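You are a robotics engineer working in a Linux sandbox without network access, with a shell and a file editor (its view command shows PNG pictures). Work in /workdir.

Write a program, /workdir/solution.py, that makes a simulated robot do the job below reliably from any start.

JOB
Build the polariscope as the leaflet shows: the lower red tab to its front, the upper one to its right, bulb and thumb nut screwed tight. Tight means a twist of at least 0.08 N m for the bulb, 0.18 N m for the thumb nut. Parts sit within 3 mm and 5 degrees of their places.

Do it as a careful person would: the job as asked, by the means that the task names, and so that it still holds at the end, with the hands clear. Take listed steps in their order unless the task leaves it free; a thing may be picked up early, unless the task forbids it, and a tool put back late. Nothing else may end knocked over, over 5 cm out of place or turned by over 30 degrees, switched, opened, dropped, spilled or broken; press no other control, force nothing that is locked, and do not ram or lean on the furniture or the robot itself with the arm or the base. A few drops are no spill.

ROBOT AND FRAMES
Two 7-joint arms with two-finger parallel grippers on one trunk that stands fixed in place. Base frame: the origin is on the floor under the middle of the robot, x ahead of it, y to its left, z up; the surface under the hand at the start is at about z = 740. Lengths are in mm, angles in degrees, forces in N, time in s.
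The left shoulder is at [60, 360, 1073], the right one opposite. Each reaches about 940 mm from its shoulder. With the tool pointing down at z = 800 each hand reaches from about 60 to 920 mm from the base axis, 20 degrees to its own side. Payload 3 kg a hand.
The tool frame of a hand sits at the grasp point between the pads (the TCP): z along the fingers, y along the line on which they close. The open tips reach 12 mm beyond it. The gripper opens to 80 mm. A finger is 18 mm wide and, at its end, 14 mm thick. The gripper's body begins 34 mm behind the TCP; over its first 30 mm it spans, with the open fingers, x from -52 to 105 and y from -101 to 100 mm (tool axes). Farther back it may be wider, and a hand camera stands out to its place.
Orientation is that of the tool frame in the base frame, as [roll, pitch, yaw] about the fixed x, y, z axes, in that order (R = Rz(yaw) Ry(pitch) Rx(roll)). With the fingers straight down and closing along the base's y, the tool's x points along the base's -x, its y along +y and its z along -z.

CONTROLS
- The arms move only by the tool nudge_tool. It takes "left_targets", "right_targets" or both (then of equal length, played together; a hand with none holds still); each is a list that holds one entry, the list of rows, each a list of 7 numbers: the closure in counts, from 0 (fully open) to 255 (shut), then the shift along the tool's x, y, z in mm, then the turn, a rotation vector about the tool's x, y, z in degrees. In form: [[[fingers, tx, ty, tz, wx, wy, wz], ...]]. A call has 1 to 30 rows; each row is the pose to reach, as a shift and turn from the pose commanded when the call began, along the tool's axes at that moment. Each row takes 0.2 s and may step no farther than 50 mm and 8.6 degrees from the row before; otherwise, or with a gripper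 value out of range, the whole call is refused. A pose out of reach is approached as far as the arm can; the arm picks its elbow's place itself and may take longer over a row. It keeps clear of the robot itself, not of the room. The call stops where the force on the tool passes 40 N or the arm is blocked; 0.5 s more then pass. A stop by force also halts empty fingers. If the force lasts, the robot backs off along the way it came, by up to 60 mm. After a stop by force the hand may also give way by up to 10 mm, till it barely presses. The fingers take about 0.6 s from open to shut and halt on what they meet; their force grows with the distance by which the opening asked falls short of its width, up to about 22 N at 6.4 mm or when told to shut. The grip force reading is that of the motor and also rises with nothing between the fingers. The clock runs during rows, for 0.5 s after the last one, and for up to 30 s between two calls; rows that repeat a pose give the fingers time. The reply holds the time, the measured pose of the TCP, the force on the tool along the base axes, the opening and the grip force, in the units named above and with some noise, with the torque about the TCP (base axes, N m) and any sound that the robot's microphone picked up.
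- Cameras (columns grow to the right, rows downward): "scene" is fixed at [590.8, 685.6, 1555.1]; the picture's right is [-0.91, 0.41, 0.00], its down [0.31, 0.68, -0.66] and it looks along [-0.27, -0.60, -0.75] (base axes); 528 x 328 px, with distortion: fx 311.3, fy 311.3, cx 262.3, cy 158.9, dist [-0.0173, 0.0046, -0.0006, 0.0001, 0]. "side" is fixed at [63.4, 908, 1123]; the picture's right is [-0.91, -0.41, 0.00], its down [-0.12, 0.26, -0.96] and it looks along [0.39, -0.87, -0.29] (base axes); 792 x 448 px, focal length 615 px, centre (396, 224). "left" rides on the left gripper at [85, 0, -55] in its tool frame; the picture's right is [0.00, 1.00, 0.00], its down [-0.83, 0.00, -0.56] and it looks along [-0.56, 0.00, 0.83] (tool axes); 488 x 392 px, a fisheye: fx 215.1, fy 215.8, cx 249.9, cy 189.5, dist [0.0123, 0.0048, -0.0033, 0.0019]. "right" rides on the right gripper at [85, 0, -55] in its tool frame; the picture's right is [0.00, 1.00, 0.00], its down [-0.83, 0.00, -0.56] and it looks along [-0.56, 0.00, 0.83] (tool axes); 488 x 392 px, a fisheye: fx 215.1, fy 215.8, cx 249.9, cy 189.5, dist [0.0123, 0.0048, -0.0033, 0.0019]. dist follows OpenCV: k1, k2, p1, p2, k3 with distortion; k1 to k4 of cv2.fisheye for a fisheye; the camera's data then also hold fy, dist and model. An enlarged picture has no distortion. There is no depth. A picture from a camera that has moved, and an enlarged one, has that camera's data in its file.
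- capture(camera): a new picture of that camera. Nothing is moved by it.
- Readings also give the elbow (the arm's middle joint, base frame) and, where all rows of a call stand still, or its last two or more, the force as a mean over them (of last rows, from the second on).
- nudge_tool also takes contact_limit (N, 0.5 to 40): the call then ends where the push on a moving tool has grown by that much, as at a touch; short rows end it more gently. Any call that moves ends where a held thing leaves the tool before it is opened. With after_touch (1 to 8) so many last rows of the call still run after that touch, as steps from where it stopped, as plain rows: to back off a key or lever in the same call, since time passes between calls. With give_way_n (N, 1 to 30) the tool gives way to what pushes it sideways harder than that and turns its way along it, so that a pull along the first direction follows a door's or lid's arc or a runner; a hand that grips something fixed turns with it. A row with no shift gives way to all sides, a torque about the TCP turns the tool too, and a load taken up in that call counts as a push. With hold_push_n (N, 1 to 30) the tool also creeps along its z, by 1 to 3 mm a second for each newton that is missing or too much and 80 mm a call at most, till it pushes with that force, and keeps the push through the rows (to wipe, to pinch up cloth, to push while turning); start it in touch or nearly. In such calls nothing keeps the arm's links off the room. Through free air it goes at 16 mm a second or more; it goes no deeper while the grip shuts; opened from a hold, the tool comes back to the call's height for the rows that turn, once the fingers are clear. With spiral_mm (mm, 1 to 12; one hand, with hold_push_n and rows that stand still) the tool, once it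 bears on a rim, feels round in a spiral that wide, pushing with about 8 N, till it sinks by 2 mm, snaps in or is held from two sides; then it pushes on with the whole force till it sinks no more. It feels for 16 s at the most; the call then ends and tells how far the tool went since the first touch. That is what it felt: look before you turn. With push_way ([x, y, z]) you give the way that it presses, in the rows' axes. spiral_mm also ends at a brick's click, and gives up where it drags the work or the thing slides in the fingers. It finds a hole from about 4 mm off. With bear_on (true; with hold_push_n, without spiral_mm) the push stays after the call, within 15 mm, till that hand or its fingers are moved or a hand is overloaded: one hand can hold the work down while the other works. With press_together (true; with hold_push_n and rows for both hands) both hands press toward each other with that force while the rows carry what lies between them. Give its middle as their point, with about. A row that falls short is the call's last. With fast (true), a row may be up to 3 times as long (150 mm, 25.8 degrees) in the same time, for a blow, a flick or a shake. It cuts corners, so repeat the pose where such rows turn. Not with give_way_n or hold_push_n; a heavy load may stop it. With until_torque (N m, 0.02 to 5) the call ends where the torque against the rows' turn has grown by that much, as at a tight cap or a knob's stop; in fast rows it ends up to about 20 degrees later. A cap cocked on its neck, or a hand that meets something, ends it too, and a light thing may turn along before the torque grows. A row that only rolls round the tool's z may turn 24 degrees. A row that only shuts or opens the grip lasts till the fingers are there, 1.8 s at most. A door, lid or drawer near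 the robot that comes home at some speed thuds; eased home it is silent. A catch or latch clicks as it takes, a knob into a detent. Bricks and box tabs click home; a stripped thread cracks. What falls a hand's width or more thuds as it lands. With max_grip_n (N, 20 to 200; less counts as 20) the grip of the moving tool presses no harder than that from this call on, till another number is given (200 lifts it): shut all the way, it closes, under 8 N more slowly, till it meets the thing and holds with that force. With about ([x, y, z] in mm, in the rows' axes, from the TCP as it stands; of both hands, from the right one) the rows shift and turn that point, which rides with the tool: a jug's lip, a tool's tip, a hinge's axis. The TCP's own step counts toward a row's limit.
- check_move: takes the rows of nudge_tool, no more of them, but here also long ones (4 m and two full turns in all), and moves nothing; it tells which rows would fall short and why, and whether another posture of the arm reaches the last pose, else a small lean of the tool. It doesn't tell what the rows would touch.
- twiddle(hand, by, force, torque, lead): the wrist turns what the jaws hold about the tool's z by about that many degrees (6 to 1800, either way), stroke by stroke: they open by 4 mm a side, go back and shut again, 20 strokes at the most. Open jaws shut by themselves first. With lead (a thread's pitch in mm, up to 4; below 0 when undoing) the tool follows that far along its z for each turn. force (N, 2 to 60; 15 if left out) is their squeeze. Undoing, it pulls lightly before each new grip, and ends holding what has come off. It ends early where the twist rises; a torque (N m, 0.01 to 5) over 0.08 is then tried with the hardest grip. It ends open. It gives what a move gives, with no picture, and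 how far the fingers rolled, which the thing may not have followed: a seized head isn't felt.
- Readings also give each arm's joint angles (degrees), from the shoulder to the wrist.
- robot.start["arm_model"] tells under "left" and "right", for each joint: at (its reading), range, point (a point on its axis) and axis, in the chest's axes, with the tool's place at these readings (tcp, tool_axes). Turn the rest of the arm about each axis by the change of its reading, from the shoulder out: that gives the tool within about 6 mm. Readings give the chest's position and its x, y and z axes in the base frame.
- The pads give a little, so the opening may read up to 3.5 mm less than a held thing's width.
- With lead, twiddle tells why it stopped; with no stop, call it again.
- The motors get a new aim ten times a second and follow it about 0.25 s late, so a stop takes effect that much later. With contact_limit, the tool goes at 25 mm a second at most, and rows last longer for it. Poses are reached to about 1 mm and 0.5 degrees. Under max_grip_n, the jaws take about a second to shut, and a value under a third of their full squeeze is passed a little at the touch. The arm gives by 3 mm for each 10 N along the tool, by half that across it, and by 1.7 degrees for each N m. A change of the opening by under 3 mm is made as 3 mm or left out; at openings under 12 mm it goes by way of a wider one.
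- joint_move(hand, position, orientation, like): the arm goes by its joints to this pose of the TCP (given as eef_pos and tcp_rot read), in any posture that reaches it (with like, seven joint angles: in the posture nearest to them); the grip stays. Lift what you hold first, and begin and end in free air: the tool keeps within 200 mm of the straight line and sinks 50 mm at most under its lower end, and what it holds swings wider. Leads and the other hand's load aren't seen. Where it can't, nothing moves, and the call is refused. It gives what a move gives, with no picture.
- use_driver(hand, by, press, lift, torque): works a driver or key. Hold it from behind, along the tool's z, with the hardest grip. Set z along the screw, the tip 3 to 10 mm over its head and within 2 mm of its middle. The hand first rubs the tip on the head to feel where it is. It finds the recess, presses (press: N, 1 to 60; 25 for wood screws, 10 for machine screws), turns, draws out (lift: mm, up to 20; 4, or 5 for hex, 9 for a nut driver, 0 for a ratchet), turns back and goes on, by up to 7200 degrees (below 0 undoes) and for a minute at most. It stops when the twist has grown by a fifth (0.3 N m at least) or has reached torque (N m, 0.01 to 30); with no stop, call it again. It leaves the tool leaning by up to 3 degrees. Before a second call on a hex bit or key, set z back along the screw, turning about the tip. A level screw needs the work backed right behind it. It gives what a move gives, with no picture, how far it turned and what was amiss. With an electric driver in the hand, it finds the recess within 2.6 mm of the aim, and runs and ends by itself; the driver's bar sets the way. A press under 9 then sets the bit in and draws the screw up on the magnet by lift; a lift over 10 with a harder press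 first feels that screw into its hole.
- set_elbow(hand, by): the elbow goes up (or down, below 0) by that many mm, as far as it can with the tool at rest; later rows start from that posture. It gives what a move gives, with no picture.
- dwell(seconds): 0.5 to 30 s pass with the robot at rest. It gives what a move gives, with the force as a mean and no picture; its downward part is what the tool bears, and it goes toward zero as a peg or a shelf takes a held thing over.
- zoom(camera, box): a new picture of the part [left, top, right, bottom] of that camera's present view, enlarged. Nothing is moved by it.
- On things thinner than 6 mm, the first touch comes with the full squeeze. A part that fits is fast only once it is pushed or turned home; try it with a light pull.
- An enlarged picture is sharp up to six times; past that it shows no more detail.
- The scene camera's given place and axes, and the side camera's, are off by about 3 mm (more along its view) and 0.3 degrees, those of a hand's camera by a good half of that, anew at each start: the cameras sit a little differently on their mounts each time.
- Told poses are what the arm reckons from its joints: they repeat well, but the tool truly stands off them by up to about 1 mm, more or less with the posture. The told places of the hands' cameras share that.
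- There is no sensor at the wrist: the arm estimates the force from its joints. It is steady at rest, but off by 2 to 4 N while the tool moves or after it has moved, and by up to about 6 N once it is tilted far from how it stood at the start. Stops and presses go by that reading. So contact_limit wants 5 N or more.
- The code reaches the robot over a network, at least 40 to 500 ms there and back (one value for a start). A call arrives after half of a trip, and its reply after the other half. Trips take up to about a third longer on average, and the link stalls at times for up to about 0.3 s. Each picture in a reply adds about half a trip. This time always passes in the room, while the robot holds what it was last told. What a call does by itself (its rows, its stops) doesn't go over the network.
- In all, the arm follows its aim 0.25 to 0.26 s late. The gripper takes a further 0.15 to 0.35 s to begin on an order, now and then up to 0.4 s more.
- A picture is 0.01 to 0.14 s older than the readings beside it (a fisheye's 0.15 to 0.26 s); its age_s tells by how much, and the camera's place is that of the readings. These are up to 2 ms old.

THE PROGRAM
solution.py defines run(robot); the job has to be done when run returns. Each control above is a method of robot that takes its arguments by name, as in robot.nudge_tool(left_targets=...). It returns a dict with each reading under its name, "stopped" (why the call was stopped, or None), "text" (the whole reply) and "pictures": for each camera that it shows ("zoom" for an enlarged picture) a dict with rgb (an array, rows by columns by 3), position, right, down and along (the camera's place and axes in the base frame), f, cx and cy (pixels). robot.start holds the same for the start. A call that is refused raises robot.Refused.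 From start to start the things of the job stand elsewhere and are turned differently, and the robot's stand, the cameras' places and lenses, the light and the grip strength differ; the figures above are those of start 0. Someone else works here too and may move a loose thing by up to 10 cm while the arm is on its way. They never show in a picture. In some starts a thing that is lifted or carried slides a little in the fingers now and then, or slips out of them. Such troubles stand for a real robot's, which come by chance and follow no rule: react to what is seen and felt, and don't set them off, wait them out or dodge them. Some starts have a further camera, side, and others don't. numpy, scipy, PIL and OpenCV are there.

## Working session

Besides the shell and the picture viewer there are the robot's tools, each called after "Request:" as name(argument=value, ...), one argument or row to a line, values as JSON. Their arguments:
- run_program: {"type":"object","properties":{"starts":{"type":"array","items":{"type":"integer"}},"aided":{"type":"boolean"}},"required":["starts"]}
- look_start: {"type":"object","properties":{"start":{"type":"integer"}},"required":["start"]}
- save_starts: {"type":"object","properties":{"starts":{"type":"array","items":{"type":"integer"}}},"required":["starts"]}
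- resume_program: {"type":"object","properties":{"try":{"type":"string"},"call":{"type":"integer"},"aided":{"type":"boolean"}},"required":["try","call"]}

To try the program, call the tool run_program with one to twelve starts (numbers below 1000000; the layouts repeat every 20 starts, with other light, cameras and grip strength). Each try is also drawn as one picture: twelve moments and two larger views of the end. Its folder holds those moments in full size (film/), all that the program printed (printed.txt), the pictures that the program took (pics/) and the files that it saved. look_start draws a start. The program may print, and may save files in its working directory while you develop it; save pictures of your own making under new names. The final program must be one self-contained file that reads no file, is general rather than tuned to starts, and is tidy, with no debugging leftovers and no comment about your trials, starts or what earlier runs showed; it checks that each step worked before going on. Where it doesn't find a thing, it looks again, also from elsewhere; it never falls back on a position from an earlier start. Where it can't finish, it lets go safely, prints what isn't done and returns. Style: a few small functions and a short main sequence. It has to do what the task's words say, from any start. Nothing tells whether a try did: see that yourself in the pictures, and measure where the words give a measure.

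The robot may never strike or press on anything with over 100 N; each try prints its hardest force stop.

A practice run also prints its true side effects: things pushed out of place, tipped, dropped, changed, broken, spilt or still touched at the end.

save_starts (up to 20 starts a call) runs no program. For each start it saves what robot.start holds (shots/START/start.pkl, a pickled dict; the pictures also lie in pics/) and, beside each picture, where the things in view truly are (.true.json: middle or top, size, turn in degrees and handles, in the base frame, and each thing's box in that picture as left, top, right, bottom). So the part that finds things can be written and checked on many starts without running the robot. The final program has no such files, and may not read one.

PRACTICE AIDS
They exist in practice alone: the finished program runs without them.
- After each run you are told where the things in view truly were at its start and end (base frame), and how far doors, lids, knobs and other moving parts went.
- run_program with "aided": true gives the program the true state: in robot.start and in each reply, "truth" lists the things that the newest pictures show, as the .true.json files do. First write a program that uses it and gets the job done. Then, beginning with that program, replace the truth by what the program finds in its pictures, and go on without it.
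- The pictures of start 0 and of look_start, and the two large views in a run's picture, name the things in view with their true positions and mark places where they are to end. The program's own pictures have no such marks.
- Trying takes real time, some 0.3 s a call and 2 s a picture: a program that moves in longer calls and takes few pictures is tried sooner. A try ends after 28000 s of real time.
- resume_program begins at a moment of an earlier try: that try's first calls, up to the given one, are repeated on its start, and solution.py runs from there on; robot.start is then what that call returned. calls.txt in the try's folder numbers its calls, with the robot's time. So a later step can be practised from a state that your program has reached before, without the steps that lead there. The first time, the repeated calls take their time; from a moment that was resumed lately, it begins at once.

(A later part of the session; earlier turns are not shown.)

```bash
cd /workdir; ls; ls src dev; wc -l src/*; cat src/a_geom.py src/b_shapes.py
```

```text
dev
pics
runs
shots
solution.py
src
start0
dev:
col.py
collect.py
d1.py
d2.py
d3.py
d4.py
data.py
det.py
det2.py
det3.py
dimfit.py
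fing.py
fing2.py
fing3.py
layouts.py
lib0.py
meas.py
probe2.py
sheet.py
vis.py

src:
a_geom.py
b_shapes.py
c_vision.py
d_hand.py
e_bench.py
   67 src/a_geom.py
  185 src/b_shapes.py
  199 src/c_vision.py
  142 src/d_hand.py
  152 src/e_bench.py
  745 total
"""Builds the polariscope from its loose parts, by the two hand cameras and by touch.

Lengths are in mm and angles in degrees. A pose is a 4 x 4 matrix in the robot's base frame;
a part's own frame has its origin under the middle of its foot.
"""
import cv2
import numpy as np
from scipy.spatial import Delaunay
from scipy.spatial.transform import Rotation

TABLE = 740.0
UP = np.array([0.0, 0.0, 1.0])


class Trouble(Exception):
    """A step did not work; the text says what was seen or felt."""


# ---------------------------------------------------------------- geometry

def frame(pos=(0, 0, 0), turn=(0, 0, 0)):
    pose = np.eye(4)
    pose[:3, :3] = Rotation.from_rotvec(np.radians(turn)).as_matrix()
    pose[:3, 3] = pos
    return pose


def upright(pos=(0, 0, 0), yaw=0.0):
    return frame(pos, (0, 0, yaw))


def tool(pos, heading, tilt=0.0):
    """Fingers down, camera looking along `heading`; a positive tilt lifts the camera."""
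    return upright(pos, heading) @ frame(turn=(0, 180 + tilt, 0))


def raised(pose, by):
    return frame((0, 0, by)) @ pose


def apply(pose, points):
    return np.asarray(points, float) @ pose[:3, :3].T + pose[:3, 3]


def between(a, b):
    """Pose b as seen from pose a."""
    return np.linalg.inv(a) @ b


def turn_of(pose):
    return np.degrees(Rotation.from_matrix(pose[:3, :3]).as_rotvec())


def bearing(v):
    return np.degrees(np.arctan2(v[1], v[0]))


def angle(a, b):
    return np.degrees(np.arccos(np.clip(unit(a) @ unit(b), -1, 1)))


def wrap(degrees):
    return (degrees + 180) % 360 - 180


def unit(v):
    return v / (np.linalg.norm(v, axis=-1, keepdims=True) + 1e-12)


# ---------------------------------------------------------------- shapes

def circle(radius, z, at=(0, 0), count=16):
    a = np.linspace(0, 2 * np.pi, count, endpoint=False)
    return np.c_[at[0] + radius * np.cos(a), at[1] + radius * np.sin(a), np.full(count, z)]


def line(a, b, count=8):
    return np.linspace(a, b, 2 * count + 1)[1::2]


def lattice(*axes):
    return np.stack(np.meshgrid(*axes, indexing='ij'), -1).reshape(-1, len(axes))


def straight_edge(a, b):
    """Points along an edge, each with the edge's direction."""
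    way = np.subtract(b, a, dtype=float)
    points = line(a + 0.08 * way, b - 0.08 * way, int(np.clip(np.linalg.norm(way) / 1.5, 3, 20)))
    return np.c_[points, np.tile(unit(way), (len(points), 1))]


class Solid:
    """A round or square upright body. `half` is its half width at the foot and `taper` how much
    less that is at the top. `shows` names the edges that a picture can be matched with, and `lines`
    are the half widths of further outlines on its top."""

    def __init__(self, half, z0, z1, at=(0, 0), taper=0.0, lines=(), square=False, shows='foot sides top'):
        self.half, self.at = np.ones(2) * half, np.array(at, float)
        self.z0, self.z1, self.taper = z0, z1, taper
        self.lines, self.square, self.shows = lines, square, shows

    def contains(self, points, margin=-0.25):
        z = points[..., 2]
        half = self.half - (self.taper * (z - self.z0) / (self.z1 - self.z0))[..., None] + margin
        off = np.abs(points[..., :2] - self.at)
        within = (off < half).all(-1) if self.square else np.hypot(off[..., 0], off[..., 1]) < half[..., 0]
        return within & (z > self.z0 - margin) & (z < self.z1 + margin)

    def corners(self, half, z):
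        return np.c_[self.at + np.array([(1, 1), (-1, 1), (-1, -1), (1, -1)]) * half, np.full(4, z)]

    def outline(self, half, z):
        if self.square:
            corners = self.corners(half, z)
            return np.vstack([straight_edge(corners[i - 1], corners[i]) for i in range(4)])
        points = circle(np.max(half), z, self.at, int(24 + 2 * np.max(half)))
        return np.c_[points, unit(np.cross(UP, points - [*self.at, z]))]

    def edges(self, eye):
        """The edges that could show from `eye`, the two sides of a round body among them."""
        top = self.half - self.taper
        if self.square:
            sides = zip(self.corners(self.half, self.z0), self.corners(top, self.z1))
        else:
            to_eye = eye[:2] - self.at
            radius = self.half[0] - self.taper * (eye[2] - self.z0) / (self.z1 - self.z0)
            swing = np.arccos(np.clip(radius / (np.linalg.norm(to_eye) + 1e-9), -1, 1))
            ways = [np.array([np.cos(a), np.sin(a)]) for a in np.radians(bearing(to_eye)) + np.array([swing, -swing])]
            sides = [(np.r_[self.at + self.half * w, self.z0], np.r_[self.at + top * w, self.z1]) for w in ways]
        found = [straight_edge(a, b) for a, b in sides if 'sides' in self.shows]
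        found += [self.outline(self.half, self.z0)] * ('foot' in self.shows)
        found += [self.outline(top, self.z1)] * ('top' in self.shows)
        return found + [self.outline(half, self.z1) for half in self.lines]

    def skin(self, step):
        """Points that cover the surface."""
        found = []
        heights = np.linspace(self.z0, self.z1, int((self.z1 - self.z0) / step) + 2)
        for z in heights:
            half = self.half - self.taper * (z - self.z0) / (self.z1 - self.z0)
            flat = lattice(*[np.linspace(-h, h, int(2 * h / step) + 2) for h in half])
            reach = (np.abs(flat) / half).max(1, keepdims=True)
            if not self.square:
                flat = unit(flat) * reach * half
            if self.z0 < z < self.z1:
                flat = flat[reach[:, 0] > 0.999]
            found.append(np.c_[flat + self.at, np.full(len(flat), z)])
        return np.vstack(found)


def block(half, z0, z1, **more):
    return Solid(half, z0, z1, square=True, **more)


class Shape:
    """Solids, and marks: points by the colour that they show from above. The shape looks the
    same every `period` degrees about its axis; 0 stands for a round one."""

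    def __init__(self, solids, period=0, step=2.0, **marks):
        self.solids, self.period = solids, period
        self.marks = {colour: np.vstack(points) for colour, points in marks.items()}
        self.skin = np.vstack([solid.skin(step) for solid in solids])

    def edges(self, eye):
        return np.vstack([edge for solid in self.solids for edge in solid.edges(eye)])

    def contains(self, points):
        return np.any([solid.contains(points) for solid in self.solids], 0)


def ring(height=12.0, at=(0, 0)):
    """A ring with the spigot that centres the next one."""
    return [Solid(29, 0, height, at), Solid(24.4, height, height + 4.3, at),
            Solid(24.4, height + 4.3, height + 5.5, at, taper=1.2, lines=[20], shows='top')]


def border(half, z, count=5):
    corners = block(half, z, z + 1).corners(half, z)
    return np.vstack([line(corners[i - 1], corners[i], count) for i in range(4)])


LAMP_AXIS, ROD_HOLDER, COLUMN_SOCKET = (-25, 0), (-62, -43), (45, 0)
FLAT_RING = [Solid(29, 0, 12, lines=[20])]

BASE = Shape([block((78, 58), 0, 34, shows=''),
              Solid(24.4, 34, 38.3, LAMP_AXIS),
              Solid(24.4, 38.3, 39.5, LAMP_AXIS, taper=1.15, lines=[19.85], shows='top'),
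              Solid(12.1, 39.5, 48, LAMP_AXIS, lines=[8.6]), Solid(10.5, 34, 50, ROD_HOLDER, lines=[7.5]),
              block(16, 34, 70, at=COLUMN_SOCKET, lines=[10.4])], 360,
             dark=[border((70, 50), 30), circle(16, 36, LAMP_AXIS, 6)], table=[border((92, 72), 17)],
             pale=[circle(21.5, 39.5, LAMP_AXIS, 10), circle(10.3, 48, LAMP_AXIS, 8)])
RACK = Shape([block((30, 95), 0, 21)], 180,
             wood=[border((24, 89), 20, 6)], table=[border((40, 105), 10, 6)])
BULB = Shape([Solid(5.3, 0, 2, taper=-1.55, shows='foot'), Solid(6.85, 2, 19, shows='sides'),
              Solid(8, 19, 28, taper=-5, shows='sides'), Solid(13, 28, 46, shows='sides'),
              Solid(13, 46, 52, taper=3, shows='sides top')],
             white=[circle(8, 32, count=4), circle(8, 46, count=4), line((0, 0, 24), (0, 0, 48), 4)],
             grey=[line((0, 0, 2), (0, 0, 20), 5)],
             table=[(0, 0, 60), (0, 0, -7)] + [(0, side * y, z) for side in (1, -1)
                                               for y, z in ((11, -2), (14, 6), (14, 14), (19, 28), (19, 40), (17, 52))])
HOUSING = Shape(ring(56), teal=[circle(26, 56), circle(22, 61)], table=[circle(37, 58)])
DIFFUSER = Shape(ring(), pale=[circle(25, 12), circle(12, 17, count=12)], table=[circle(37, 8)])
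FILTER = Shape(ring() + [block((6.5, 6), 2, 10, at=(35.5, 0))], 360,
               dark=[circle(25, 12)], red=[circle(2.5, 10, (36, 0), 8)], table=[circle(37, 8)[2:-1]])
STAGE = Shape(FLAT_RING, pale=[circle(24.5, 12)], glass=[circle(14, 10, count=12)], table=[circle(36, 6)])
MAGNIFIER = Shape(FLAT_RING, yellow=[circle(24.5, 12)], table=[circle(36, 6)])
ROD = Shape([Solid(6, 0, 46), Solid(2.5, 46, 52, shows=''), Solid(7, 52, 66, shows='')],
            yellow=[line((0, 0, 18), (0, 0, 42))])
COLUMN = Shape([block(9, 0, 142), block(6, 142, 166), block(6, 166, 167, taper=1, shows='top'),
                Solid(3, 167, 172.5, shows='sides'),
                Solid(3, 172.5, 174, taper=1, shows='top')], 90,
               grey=[border(7.5, 142, 1), border(4.5, 167, 1)])
ARM = Shape([block(14, 0, 26, lines=[6.25]), block((14.5, 12), 0, 12, at=(-28.5, 0))] + ring(at=(-70, 0)), 360,
            dark=[circle(24.5, 12, (-70, 0), 12), border(9, 22, 2), line((-15, 0, 12), (-42, 0, 12), 4)],
            table=[circle(6, 8, (-70, 0), 6), circle(37, 8, (-70, 0))[2:-1], circle(28, 13, count=8)[[0, 1, 2, 6, 7]],
                   [(-30, 21, 6), (-30, -21, 6)]])
NUT = Shape([Solid(13, 0, 16, lines=[3])], dark=[circle(8, 12, count=8)], table=[circle(21, 8, count=12)])
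LEAFLET = Shape([block((2, 212), 7 * k, 7 * k + 7, at=(4 * k - 95, 0), shows='') for k in range(39)], 360, 4.0,
                pale=[line((-92, -205, 8), (-92, 205, 8), 14), line((-92, 205, 8), (-50, 205, 82), 5),
                      line((-92, -205, 8), (-50, -205, 82), 5)],
                table=[line((-108, -205, 0), (-108, 205, 0), 10), line((-100, 222, 0), (-85, 222, 0), 4),
                       line((-100, -222, 0), (-85, -222, 0), 4)])
LYING = frame((-37, 0, 13), (0, 90, 0))  # the bulb on its side, the middle of its glass over the origin


class Pads:
    """The outlines of the black finger pads, in the tool frame."""

    def __init__(self, opening):
        corners = [((9, 1, 10), (9, 9, 10)), ((9, 9.3, -5), (9, 9.3, 10)),
                   ((-9, 1, -4.67), (-9, 8, -4.67)), ((9, 8.1, -5), (-9, 8.28, -4.67))]
        ends = [(np.array(pair) + (0, opening / 2, 0)) * (1, side, 1) for pair in corners for side in (1, -1)]
        self.outlines = np.vstack([straight_edge(*pair) for pair in ends])
        self.skin = self.outlines[:, :3]

    def edges(self, eye):
        return self.outlines

    def contains(self, points):
        return np.zeros(points.shape[:-1], bool)


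def fingers(opening):
    """Tips and splayed shanks, in the tool frame."""
    steps = [(-5, 12, 7), (-13, -5, 11), (-21, -13, 16), (-34, -21, 20)]
    return Shape([block((9, 7), z0, z1, at=(0, side * (opening / 2 + middle)))
                  for z0, z1, middle in steps for side in (1, -1)], step=3.0)


PALM = Shape([block((24, 102), -50, -31), block((27, 102), -70, -50), block((32, 102), -100, -70),
              block((13, 20), -80, -39, at=(-41, 0)), block((21, 17), -84, -37, at=(92, 0)),
              block((22, 8), -100, -60, at=(52, 0)), Solid(47, -100, -92), block((47, 100), -145, -97)], step=6.0)
```

```bash
cd /workdir; cat src/c_vision.py
```

```text
# ---------------------------------------------------------------- seeing

class View:
    """A picture without distortion, the pose of its camera and what may block the sight."""

    def __init__(self, picture, camera, blockers=()):
        self.rgb, self.camera, self.blockers = picture['rgb'], camera, list(blockers)
        self.focal, self.centre = picture['f'], np.array([picture['cx'], picture['cy']])
        self.size = np.array(self.rgb.shape[1::-1])
        self.tones = cv2.GaussianBlur(16 * np.sqrt(self.rgb.astype(np.float32) + 8), (0, 0), 0.8)
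        dx, dy = (cv2.Sobel(self.tones, -1, *order) / 8 for order in ((1, 0), (0, 1)))
        xx, xy, yy = (dx * dx).sum(-1), (dx * dy).sum(-1), (dy * dy).sum(-1)
        self.grain = cv2.GaussianBlur(np.dstack([xx - yy, 2 * xy]) / (xx + yy + 16)[..., None], (0, 0), 1.2)

    def project(self, points):
        local = (points - self.camera[:3, 3]) @ self.camera[:3, :3]
        return self.centre + self.focal * local[..., :2] / np.maximum(local[..., 2:], 1)

    def shows(self, pixels, border=4):
        return ((pixels > border) & (pixels < self.size - 1 - border)).all(-1)

    def pick(self, image, points):
        """The values of an image of this view at these points; 0 outside the picture."""
        pixels = self.project(points)
        cells = np.clip(np.rint(pixels), 0, self.size - 1).astype(np.int32)
        values = image[cells[..., 1], cells[..., 0]]
        values[~self.shows(pixels, 0)] = 0
        return values

    def visible_edges(self, shape, pose):
        """Those edge points of the shape that show, and their normals in the picture."""
        eye = self.camera[:3, 3]
        edges = shape.edges(between(pose, self.camera)[:3, 3])
        points = apply(pose, edges[:, :3])
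        pixels = self.project(points)
        normals = unit(self.project(apply(pose, edges[:, :3] + 0.1 * edges[:, 3:])) - pixels)[:, ::-1] * (1, -1)
        rays = points[:, None] + unit(eye - points)[:, None] * np.geomspace(0.6, 140, 56)[:, None]
        seen = self.shows(pixels)
        for other, place in [(shape, pose)] + self.blockers:
            seen[seen] = ~other.contains(apply(np.linalg.inv(place), rays[seen])).any(1)
        return edges[seen, :3], normals[seen]

    def nearest_edges(self, pixels, normals, reach):
        """How far along each normal the picture has an edge, and how strong that is."""
        steps = np.arange(-reach - 1, reach + 1.01, 0.5)
        across = pixels[:, None] + steps[:, None] * normals[:, None]
        sideways = (normals[:, ::-1] * (1, -1))[:, None]
        profile = np.mean([cv2.remap(self.tones, (across + k * sideways).astype(np.float32), None, cv2.INTER_LINEAR,
                                     borderMode=cv2.BORDER_REPLICATE) for k in (-2, -1, 0, 1, 2)], 0)
        slope = np.linalg.norm(profile[:, 2:] - profile[:, :-2], axis=-1)
        before, here, after = slope[:, :-2], slope[:, 1:-1], slope[:, 2:]
        merit = np.minimum(here, 20) * np.exp(-1.4 * (steps[2:-2] / reach) ** 2) * (here >= np.maximum(before, after))
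        best = np.arange(len(pixels)), merit.argmax(1)
        shift = 0.25 * (before - after)[best] / np.minimum((before - 2 * here + after)[best], -1e-6)
        return steps[2:-2][best[1]] + np.clip(shift, -0.25, 0.25), here[best] * (merit[best] > 0)


def displaced(pivot, changes):
    """Motions by each change (a shift and a turn) in the frame of `pivot`."""
    motions = np.tile(np.eye(4), (len(changes), 1, 1))
    motions[:, :3, :3] = Rotation.from_rotvec(np.radians(changes[:, 3:])).as_matrix()
    motions[:, :3, 3] = changes[:, :3]
    return pivot @ motions @ np.linalg.inv(pivot)


def placed(poses, points):
    return points @ poses[:, :3, :3].transpose(0, 2, 1) + poses[:, None, :3, 3]


def likely_changes(views, shape, pose, pivot, spread, count=3):
    """Of many random changes to the pose, a few distinct ones that lay its edges along the pictures'."""
    edges = [view.visible_edges(shape, pose) for view in views]
    draws = np.random.default_rng(0).normal(size=(2500, 6)) * np.linspace(0, 1.5, 2500)[:, None] ** 0.5
    poses = displaced(pivot, draws * spread) @ pose
    merit = np.zeros(len(draws))
    for view, (points, normals) in zip(views, edges):
        points, normals = points[::2], normals[::2]
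        doubled = np.c_[normals[:, 0] ** 2 - normals[:, 1] ** 2, 2 * normals[:, 0] * normals[:, 1]]
        merit += (view.pick(view.grain, placed(poses, points)) * doubled).sum((1, 2))
    probes = views[0].project(placed(poses, shape.skin[::len(shape.skin) // 12 + 1]))
    chosen = []
    for _ in range(count):
        best = merit.argmax()
        chosen.append(draws[best] * spread)
        merit[np.linalg.norm(probes - probes[best], axis=-1).mean(1) < 3] = -np.inf
    return chosen


def refine(views, shape, pose, pivot, spread, change):
    """Least squares on the edges. Gives the change to the pose and the share of edges found."""
    support = 0.0
    for reach in (5, 4, 3, 2, 2):
        poses = displaced(pivot, change + np.vstack([np.zeros(6), 0.01 * np.eye(6)])) @ pose
        if reach in (5, 3):
            edges = [view.visible_edges(shape, poses[0]) for view in views]
        rows = []
        for view, (points, normals) in zip(views, edges):
            if len(points):
                pixels = view.project(placed(poses, points))
                slopes = 100 * ((pixels[1:] - pixels[0]) * normals).sum(-1).T
                rows.append(np.c_[slopes, np.transpose(view.nearest_edges(pixels[0], normals, reach))])
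        if sum(map(len, rows)) < 20:
            return change, 0.0
        rows = np.vstack(rows)
        slopes, gaps, strength = rows[:, :6], rows[:, 6], rows[:, 7]
        step = np.zeros(6)
        for _ in range(4):
            miss = gaps - slopes @ step
            weight = (strength > 2.5) * np.minimum(strength, 15) / 15 / (1 + (miss / (0.25 * reach)) ** 2)
            step = np.linalg.solve(slopes.T @ (slopes * weight[:, None]) + np.diag(PRIOR / spread ** 2),
                                   slopes.T @ (weight * gaps) - PRIOR * change / spread ** 2)
        change = change + step
        support = np.mean(np.clip((strength - 1.5) / 3, 0, 1) * np.exp(-0.5 * ((gaps - slopes @ step) / 0.8) ** 2))
    return change, support


PRIOR = 2.0


def fit(views, shape, pose, spread, pivot=None):
    """The pose near `pose` at which the shape's edges match the pictures, and how well they do.
    `spread` is the doubt in shift and turn along the axes of `pivot`."""
    pivot = frame(pose[:3, 3]) if pivot is None else pivot
    spread = np.maximum(spread, 0.01)
    tries = [refine(views, shape, pose, pivot, spread, change)
             for change in likely_changes(views, shape, pose, pivot, spread)]
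    change, support = max(tries, key=lambda t: t[1] - 0.002 * np.sum((t[0] / spread) ** 2))
    return displaced(pivot, change[None])[0] @ pose, support


COLOURS = {  # least and most brightness, redness and blueness, as log ratios to the table's
    'table': ((-0.8, -0.08, -0.06), (0.35, 0.10, 0.07)), 'dark': ((-3.0, 0.05, 0.05), (-0.05, 0.26, 0.25)),
    'pale': ((-0.2, 0.10, 0.02), (1.0, 0.27, 0.22)), 'glass': ((-0.6, -0.02, 0.045), (0.3, 0.13, 0.20)),
    'red': ((-2.0, 0.45, -0.15), (0.5, 3.0, 0.25)), 'teal': ((-1.5, -2.0, 0.03), (0.4, -0.08, 0.30)),
    'wood': ((-0.9, 0.24, -0.30), (0.3, 0.60, 0.0)), 'yellow': ((-1.0, 0.12, -3.0), (1.0, 0.55, -0.2)),
    'grey': ((-3.0, 0.07, 0.03), (1.0, 0.27, 0.25)), 'white': ((-0.15, 0.13, 0.02), (1.0, 0.27, 0.16))}


def colour_maps(rgb):
    """For each colour, where the picture has it. The green table serves as the white card."""
    image = cv2.GaussianBlur(rgb.astype(np.float32), (0, 0), 0.7) + 10
    red, green, blue = image.transpose(2, 0, 1)
    table = (green > 1.08 * red) & (green > 1.04 * blue) & (red > 0.65 * green)
    red, green, blue = np.log(image / np.median(image[table], 0)).transpose(2, 0, 1)
    tint = np.dstack([green, red - green, blue - green])
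    return {name: cv2.GaussianBlur(cv2.inRange(tint, *limits).astype(np.float32) / 255, (0, 0), 1.0)
            for name, limits in COLOURS.items()}


def likeness(view, shape, poses):
    """For each pose, how well the shape's marks show their colours."""
    rating = view.shows(view.project(poses[:, :3, 3])).astype(float)
    for colour, points in shape.marks.items():
        live = rating > 0.15
        rating[live] *= view.pick(view.colours[colour], placed(poses[live], points)).mean(1)
        rating[~live] = 0
    return rating ** (1 / len(shape.marks))


def stances(spots):
    """Upright poses from rows of x, y, z and yaw."""
    return displaced(np.eye(4), np.c_[spots[:, :3], np.zeros((len(spots), 2)), spots[:, 3]])


def covered_spots(views):
    """The points of the table top that something hides from one of the views."""
    spots = lattice(np.arange(180, 1000, 6.0), np.arange(-750, 750, 6.0), [TABLE])
    bare = np.array([view.pick(view.colours['table'], spots + 5 * UP) > 0.6 for view in views])
    shown = np.array([view.shows(view.project(spots)) for view in views])
    hull = Delaunay(spots[bare.any(0), :2][::7])
    return spots[(shown & ~bare).any(0) & (hull.find_simplex(spots[:, :2]) >= 0)]


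def sightings(views, shape, spots, lie, count=5):
    """Where on these spots the shape may be, lying as `lie` says: a few poses, each with a rating up to 2."""
    def rate(rows):
        poses = stances(rows) @ lie
        return np.array([likeness(view, shape, poses) for view in views])

    period = shape.period if lie[2, 2] > 0.9 else 360
    yaws = np.arange(0, period or 1, 20.0)
    rows = np.c_[np.repeat(spots, len(yaws), 0), np.tile(yaws, len(spots))]
    merit = rate(rows).max(0)
    around = lattice([-4, -2, 0, 2, 4], [-4, -2, 0, 2, 4], [0], np.arange(-12, 13, 3) if period else [0])
    found = []
    for _ in range(count):
        best = rows[merit.argmax()]
        merit[np.linalg.norm(rows[:, :2] - best[:2], axis=1) < 15] = -1
        for _ in range(3):
            rating = rate(best + around)
            best = best + around[(rating.max(0) + 0.2 * rating.mean(0)).argmax()]
        rating = rate(best[None])[:, 0]
        pose, support = stances(best[None])[0] @ lie, 0.6
        if shape is not LEAFLET:
            pose, support = fit([views[rating.argmax()]], shape, pose, (2, 2, 0, 0, 0, 4 * bool(period)), frame(best[:3]))
        found.append((pose, rating.max() + support))
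    return found
```

```bash
cd /workdir; cat src/d_hand.py src/e_bench.py
```

```text
# ---------------------------------------------------------------- one arm

SHOULDER = {'left': np.array([60.0, 360.0, 1073.0]), 'right': np.array([60.0, -360.0, 1073.0])}
SIGN = {'left': 1, 'right': -1}
UPPER_ARM, FOREARM, FOREARM_KINK, WRIST_HEIGHT, WRIST_OFFSET = 326.6, 392.8, 12.1, 207.0, 88.0


class Posture:
    """How an arm stands, elbow up, with its tool at a pose."""

    def __init__(self, side, pose):
        axis = pose[:3, 2]
        flange = pose[:3, 3] - WRIST_HEIGHT * axis - SHOULDER[side]
        outward = unit(flange * (1, 1, 0))
        for _ in range(5):
            wrist = flange - WRIST_OFFSET * outward
            self.stretch, level = np.linalg.norm(wrist), unit(wrist * (1, 1, 0))
            inner = (self.stretch ** 2 + FOREARM ** 2 - UPPER_ARM ** 2) / (2 * self.stretch * FOREARM)
            pitch = np.arcsin(wrist[2] / self.stretch) - np.arccos(np.clip(inner, -1, 1)) - np.radians(FOREARM_KINK)
            forearm, across = np.cos(pitch) * level + np.sin(pitch) * UP, np.cross(UP, level)
            hinge = unit(np.cross(forearm, axis))
            hinge *= np.sign(hinge @ across)
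            outward = np.cross(axis, hinge)
        self.twist = angle(hinge, across)
        self.bend = np.degrees(np.arctan2(forearm @ outward, forearm @ axis))
        roll = SIGN[side] * bearing([-pose[:3, 0] @ outward, -pose[:3, 0] @ hinge])
        self.roll = wrap(roll + 45) - 45
        self.heading = bearing(level) + SIGN[side] * self.roll
        self.links = SHOULDER[side] + np.array([flange, wrist] + [wrist - k * forearm for k in (60, 120, 180)])

    def slack(self):
        """How far the posture is from the arm's limits; below 0 it is out of reach."""
        return min((708 - self.stretch) / 50, (self.stretch - 225) / 100, (self.bend + 22) / 40,
                   (65 - self.twist) / 50, (153 - abs(self.roll + 45)) / 25, 1)


def swing(side, start, end):
    """Poses from one to the other, turning the way round that the wrist allows."""
    about_up = Posture(side, end).heading - Posture(side, start).heading
    rest = turn_of(between(upright(yaw=about_up) @ start, end))
    count = int(max(np.linalg.norm(end[:3, 3] - start[:3, 3]) / 35, (abs(about_up) + np.linalg.norm(rest)) / 7.5)) + 1
    poses = [upright(yaw=t * about_up) @ start @ frame(turn=t * rest) for t in np.linspace(0, 1, count + 1)]
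    for pose, position in zip(poses, np.linspace(start[:3, 3], end[:3, 3], count + 1)):
        pose[:3, 3] = position
    return poses


def straight(start, end, step):
    change = between(start, end)
    shift, turn = change[:3, 3], turn_of(change)
    count = int(max(np.linalg.norm(shift) / step, np.linalg.norm(turn) / 7.5)) + 1
    return [start @ frame(t * shift, t * turn) for t in np.linspace(0, 1, count + 1)[1:]]


class Hand:
    def __init__(self, robot, side):
        self.robot, self.side, self.reply = robot, side, robot.start
        self.lens = robot.start['pictures'][side]
        axes = np.transpose([self.lens[key] for key in ('right', 'down', 'along')])
        self.mount = between(self.pose, frame(self.lens['position'], np.degrees(Rotation.from_matrix(axes).as_rotvec())))
        self.gap = 80.0       # the opening asked for
        self.part = None      # what the fingers hold
        self.hold = None      # that part's pose in the tool frame

    def reading(self, name):
        return self.reply[f'{self.side}_{name}']

    @property
    def pose(self):
        turn = Rotation.from_euler('xyz', self.reading('tcp_rot'), degrees=True).as_rotvec()
        return frame(self.reading('eef_pos'), np.degrees(turn))

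    def send(self, shifts, **options):
        """One call, each row a pose relative to the present one. Gives why it stopped, if it did."""
        closure = 255 * (1 - self.gap / 80)
        rows = [[float(x) for x in (closure, *shift[:3, 3], *turn_of(shift))] for shift in shifts]
        self.reply = self.robot.nudge_tool(**{self.side + '_targets': [rows]}, **options)
        return self.reply['stopped']

    def follow(self, poses, settle=2):
        for first in range(0, len(poses), 21):
            batch = poses[first:first + 21]
            stopped = self.send([between(self.pose, pose) for pose in batch + batch[-1:] * settle])
            if stopped or np.linalg.norm(self.pose[:3, 3] - batch[-1][:3, 3]) > 8:
                raise Trouble(f'the {self.side} arm did not get there ({stopped or "out of reach"})')

    def move(self, pose, step=20.0, settle=2):
        self.follow(straight(self.pose, pose, step), settle)

    def feel(self, pose, limit=8.0, step=3.0):
        """Moves till the pose or a touch; tells whether it touched."""
        start = self.pose
        step = max(step, np.linalg.norm(pose[:3, 3] - start[:3, 3]) / 25)
        return bool(self.send([between(start, p) for p in straight(start, pose, step) + [pose]], contact_limit=limit))

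    def rest(self, rows=2, **options):
        return self.send([np.eye(4)] * rows, **options)

    def set_gap(self, gap):
        self.gap = min(gap, 80.0)
        self.rest()
        return self.reading('opening')

    def straighten_elbow(self):
        """Brings the elbow back over the line from shoulder to wrist when it has swung aside."""
        posture = Posture(self.side, self.pose)
        level = unit((posture.links[1] - SHOULDER[self.side]) * (1, 1, 0))
        if abs(np.cross(UP, level) @ (self.reading('elbow') - SHOULDER[self.side])) > 90:
            like = list(self.reading('joint angles'))
            like[0], like[2], like[4], like[6] = -SIGN[self.side] * bearing(level), 0, 0, posture.roll
            try:
                self.reply = self.robot.joint_move(hand=self.side, position=list(self.reading('eef_pos')),
                                                   orientation=list(self.reading('tcp_rot')), like=[float(q) for q in like])
            except self.robot.Refused:
                pass

    def zoom(self, box, blockers=()):
        picture = self.robot.zoom(camera=self.side, box=[float(x) for x in box])['pictures']['zoom']
        return View(picture, self.pose @ self.mount, [(fingers(self.reading('opening')), self.pose), *blockers])

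    def look(self, points, margin=6.0, blockers=()):
        """An enlarged picture that holds these points."""
        local = apply(np.linalg.inv(self.pose @ self.mount), points)
        off_axis = np.arctan2(np.linalg.norm(local[:, :2], axis=1), local[:, 2])
        pixels = unit(local[:, :2]) * (self.lens['f'] * off_axis)[:, None] + (self.lens['cx'], self.lens['cy'])
        size = np.array(self.lens['rgb'].shape[1::-1])
        half = np.ptp(pixels, axis=0).max() / 2 + margin * self.lens['f'] / np.linalg.norm(local.mean(0))
        half = np.clip(half, 40, 160)
        middle = np.clip((pixels.min(0) + pixels.max(0)) / 2, half, size - half)
        return self.zoom([*(middle - half), *(middle + half)], blockers)

    def calibrate(self):
        """Finds where the camera truly sits, from where it sees the finger pads."""
        pads = Pads(self.set_gap(40))
        view = self.look(apply(self.pose, pads.skin), margin=7)
        view.blockers = []
        seen, support = fit([view], pads, self.pose, (2, 2, 2.5, 0, 0, 0.15), self.pose)
        if support > 0.6:
            self.mount = between(seen, view.camera)
        return support > 0.6


# ---------------------------------------------------------------- the bench

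class Room:
    """The heights of things over the bench, widened by several margins."""
    CELL, CORNER, CELLS = 2.0, np.array([0.0, -900.0]), (600, 900)
    MARGINS, LINK = (2, 4, 8, 14, 22), 60

    def __init__(self, things):
        heights = np.full(self.CELLS, TABLE + 0.5, np.float32)
        for thing in things:
            points = apply(thing.pose, thing.shape.skin)
            np.maximum.at(heights, self.cells(points), points[:, 2])
        self.heights = {margin: cv2.dilate(heights, cv2.getStructuringElement(cv2.MORPH_ELLIPSE, (margin + 1,) * 2))
                        for margin in (*self.MARGINS, self.LINK)}

    def cells(self, points):
        return tuple(np.clip(np.rint((points[:, :2] - self.CORNER) / self.CELL), 0, np.array(self.CELLS) - 1).astype(int).T)

    def headroom(self, points, margin):
        return (points[:, 2] - self.heights[margin][self.cells(points)]).min()

    def clearance(self, points):
        """The widest margin that these points keep to their sides; 0 where they would touch."""
        cells = self.cells(points)
        return max([0] + [m for m in self.MARGINS if (points[:, 2] >= self.heights[m][cells]).all()])

    def link_room(self, posture):
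        return self.headroom(posture.links - 55 * UP, self.LINK)

    def cost(self, side, pose, cloud):
        """How awkward it is to bring the tool straight down to a pose; infinite where it can't be done."""
        clearance = self.clearance(apply(pose, cloud))
        if not clearance:
            return np.inf
        postures = [Posture(side, raised(pose, by)) for by in (0, 70, max(960 - pose[2, 3], 90))]
        slack = min(posture.slack() for posture in postures)
        if slack < 0 or self.link_room(postures[0]) < 0:
            return np.inf
        return 16 / clearance + 3 * (1 - slack) ** 2


def hand_cloud(gap):
    return np.vstack([fingers(gap).skin, PALM.skin])


class Thing:
    def __init__(self, name, shape):
        self.name, self.shape = name, shape
        self.pose = None
        self.fixed = False    # True once its place is certain not to change
        self.misses = []      # places where a close look did not find it


class Bench:
    """The two hands, and all that is known of the things on the bench."""

    def __init__(self, robot, parts):
        self.hands = [Hand(robot, side) for side in ('left', 'right')]
        self.base, self.leaflet, self.rack = Thing('base', BASE), Thing('leaflet', LEAFLET), Thing('rack', RACK)
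        self.things = [self.base, self.leaflet, self.rack, *parts]
        self.surveys = 0

    def others(self, *things):
        held = [hand.part for hand in self.hands]
        return [t for t in self.things if t.pose is not None and t not in things and t not in held]

    def blockers(self, hand, thing):
        """What may stand between the hand's camera and a thing."""
        near = [(t.shape, t.pose) for t in self.others(thing, self.leaflet)
                if np.linalg.norm(t.pose[:2, 3] - thing.pose[:2, 3]) < 130]
        return near + ([(hand.part.shape, hand.pose @ hand.hold)] if hand.part not in (None, thing) else [])

    def travel(self, hand, goal, gap=None, least=0.0):
        """Up, across and down to a pose, high enough for the hand and its load to clear everything."""
        room, cloud = Room(self.others()), hand_cloud(80 if gap else hand.reading('opening'))[::3]
        if hand.part:
            cloud = np.vstack([cloud, apply(hand.hold, hand.part.shape.skin[::3])])
        across = swing(hand.side, hand.pose, goal)
        needed = [pose[2, 3] + 15 - min(room.headroom(apply(pose, cloud), 22), room.link_room(Posture(hand.side, pose)))
                  for pose in across]
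        height = max(*needed, least, min(hand.pose[2, 3], goal[2, 3]))
        across = [raised(pose, max(height - pose[2, 3], 0)) for pose in across]
        if gap and across[0][2, 3] > hand.pose[2, 3] + 1:
            hand.move(across[0], 35, settle=0)
        hand.gap = gap or hand.gap
        hand.follow(straight(hand.pose, across[0], 35) + across[1:] + straight(across[-1], goal, 35), settle=3)

    def park(self, hand, gap=None):
        goal = tool((380, SIGN[hand.side] * 420, 1050), 0)
        if np.linalg.norm(hand.pose[:3, 3] - goal[:3, 3]) > 20:
            self.travel(hand, goal, gap)
        hand.straighten_elbow()

    def use(self, hand):
        for other in self.hands:
            if other is not hand:
                self.park(other)
        return hand

    def overview(self):
        """Pictures of the whole bench from above, each time from other places."""
        x, ys = [(580, (130, 380)), (540, (40, 280)), (600, (200, 440))][self.surveys % 3]
        self.surveys += 1
        views = []
        for hand in self.hands:
            self.use(hand)
            cx, cy = hand.lens['cx'], hand.lens['cy']
            for y in ys:
                self.travel(hand, tool((x, SIGN[hand.side] * y, 1060), 0, 20), 80, least=1040)
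                views.append(hand.zoom([cx - 150, max(cy - 172, 0), cx + 150, max(cy - 172, 0) + 300]))
                views[-1].colours = colour_maps(views[-1].rgb)
        return views

    def survey(self):
        """Finds anew all things that are not fixed. One that does not show keeps its last known place."""
        views = self.overview()
        spots = covered_spots(views)
        found = [thing for thing in self.things if thing.fixed]
        for thing in sorted(self.things, key=lambda t: t.shape in (BULB, ROD, COLUMN)):
            if not thing.fixed:
                options = [(pose, rating - 0.3 * sum(np.linalg.norm(pose[:3, 3] - miss) < 25 for miss in thing.misses))
                           for pose, rating in self.guesses(views, thing.shape, spots, found)]
                pose, rating = max(options, key=lambda option: option[1], default=(None, 0))
                if rating > 1.15:
                    thing.pose = pose
                    found.append(thing)
        return found

    def guesses(self, views, shape, spots, found):
        """Poses that a shape may have, on the table top away from what is found or in the rack's holes."""
        options = []
        if shape.marks.get('table') is not None:
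            room = Room(found)
            free = spots[room.heights[2][room.cells(spots)] < TABLE + 5]
            options += sightings(views, shape, free, LYING if shape is BULB else np.eye(4))
        if self.rack in found:
            near = sorted(views, key=lambda view: abs(view.camera[1, 3] - self.rack.pose[1, 3]))[:3]
            for y in RACK_HOLES.get(shape, ()):
                pose, support = fit(near, shape, self.rack.pose @ frame((0, y, 6)), (1.5, 1.5, 0, 0, 0, bool(shape.period)))
                options.append((pose, support + colour_share(near, shape, pose)))
        return options


RACK_HOLES = {BULB: [0], ROD: [-60, 60], COLUMN: [65, -65]}


def colour_share(views, shape, pose):
    """How well the first of a shape's colours shows in the best of the views."""
    colour, points = next(iter(shape.marks.items()))
    return max(view.pick(view.colours[colour], apply(pose, points)).mean() for view in views)
```

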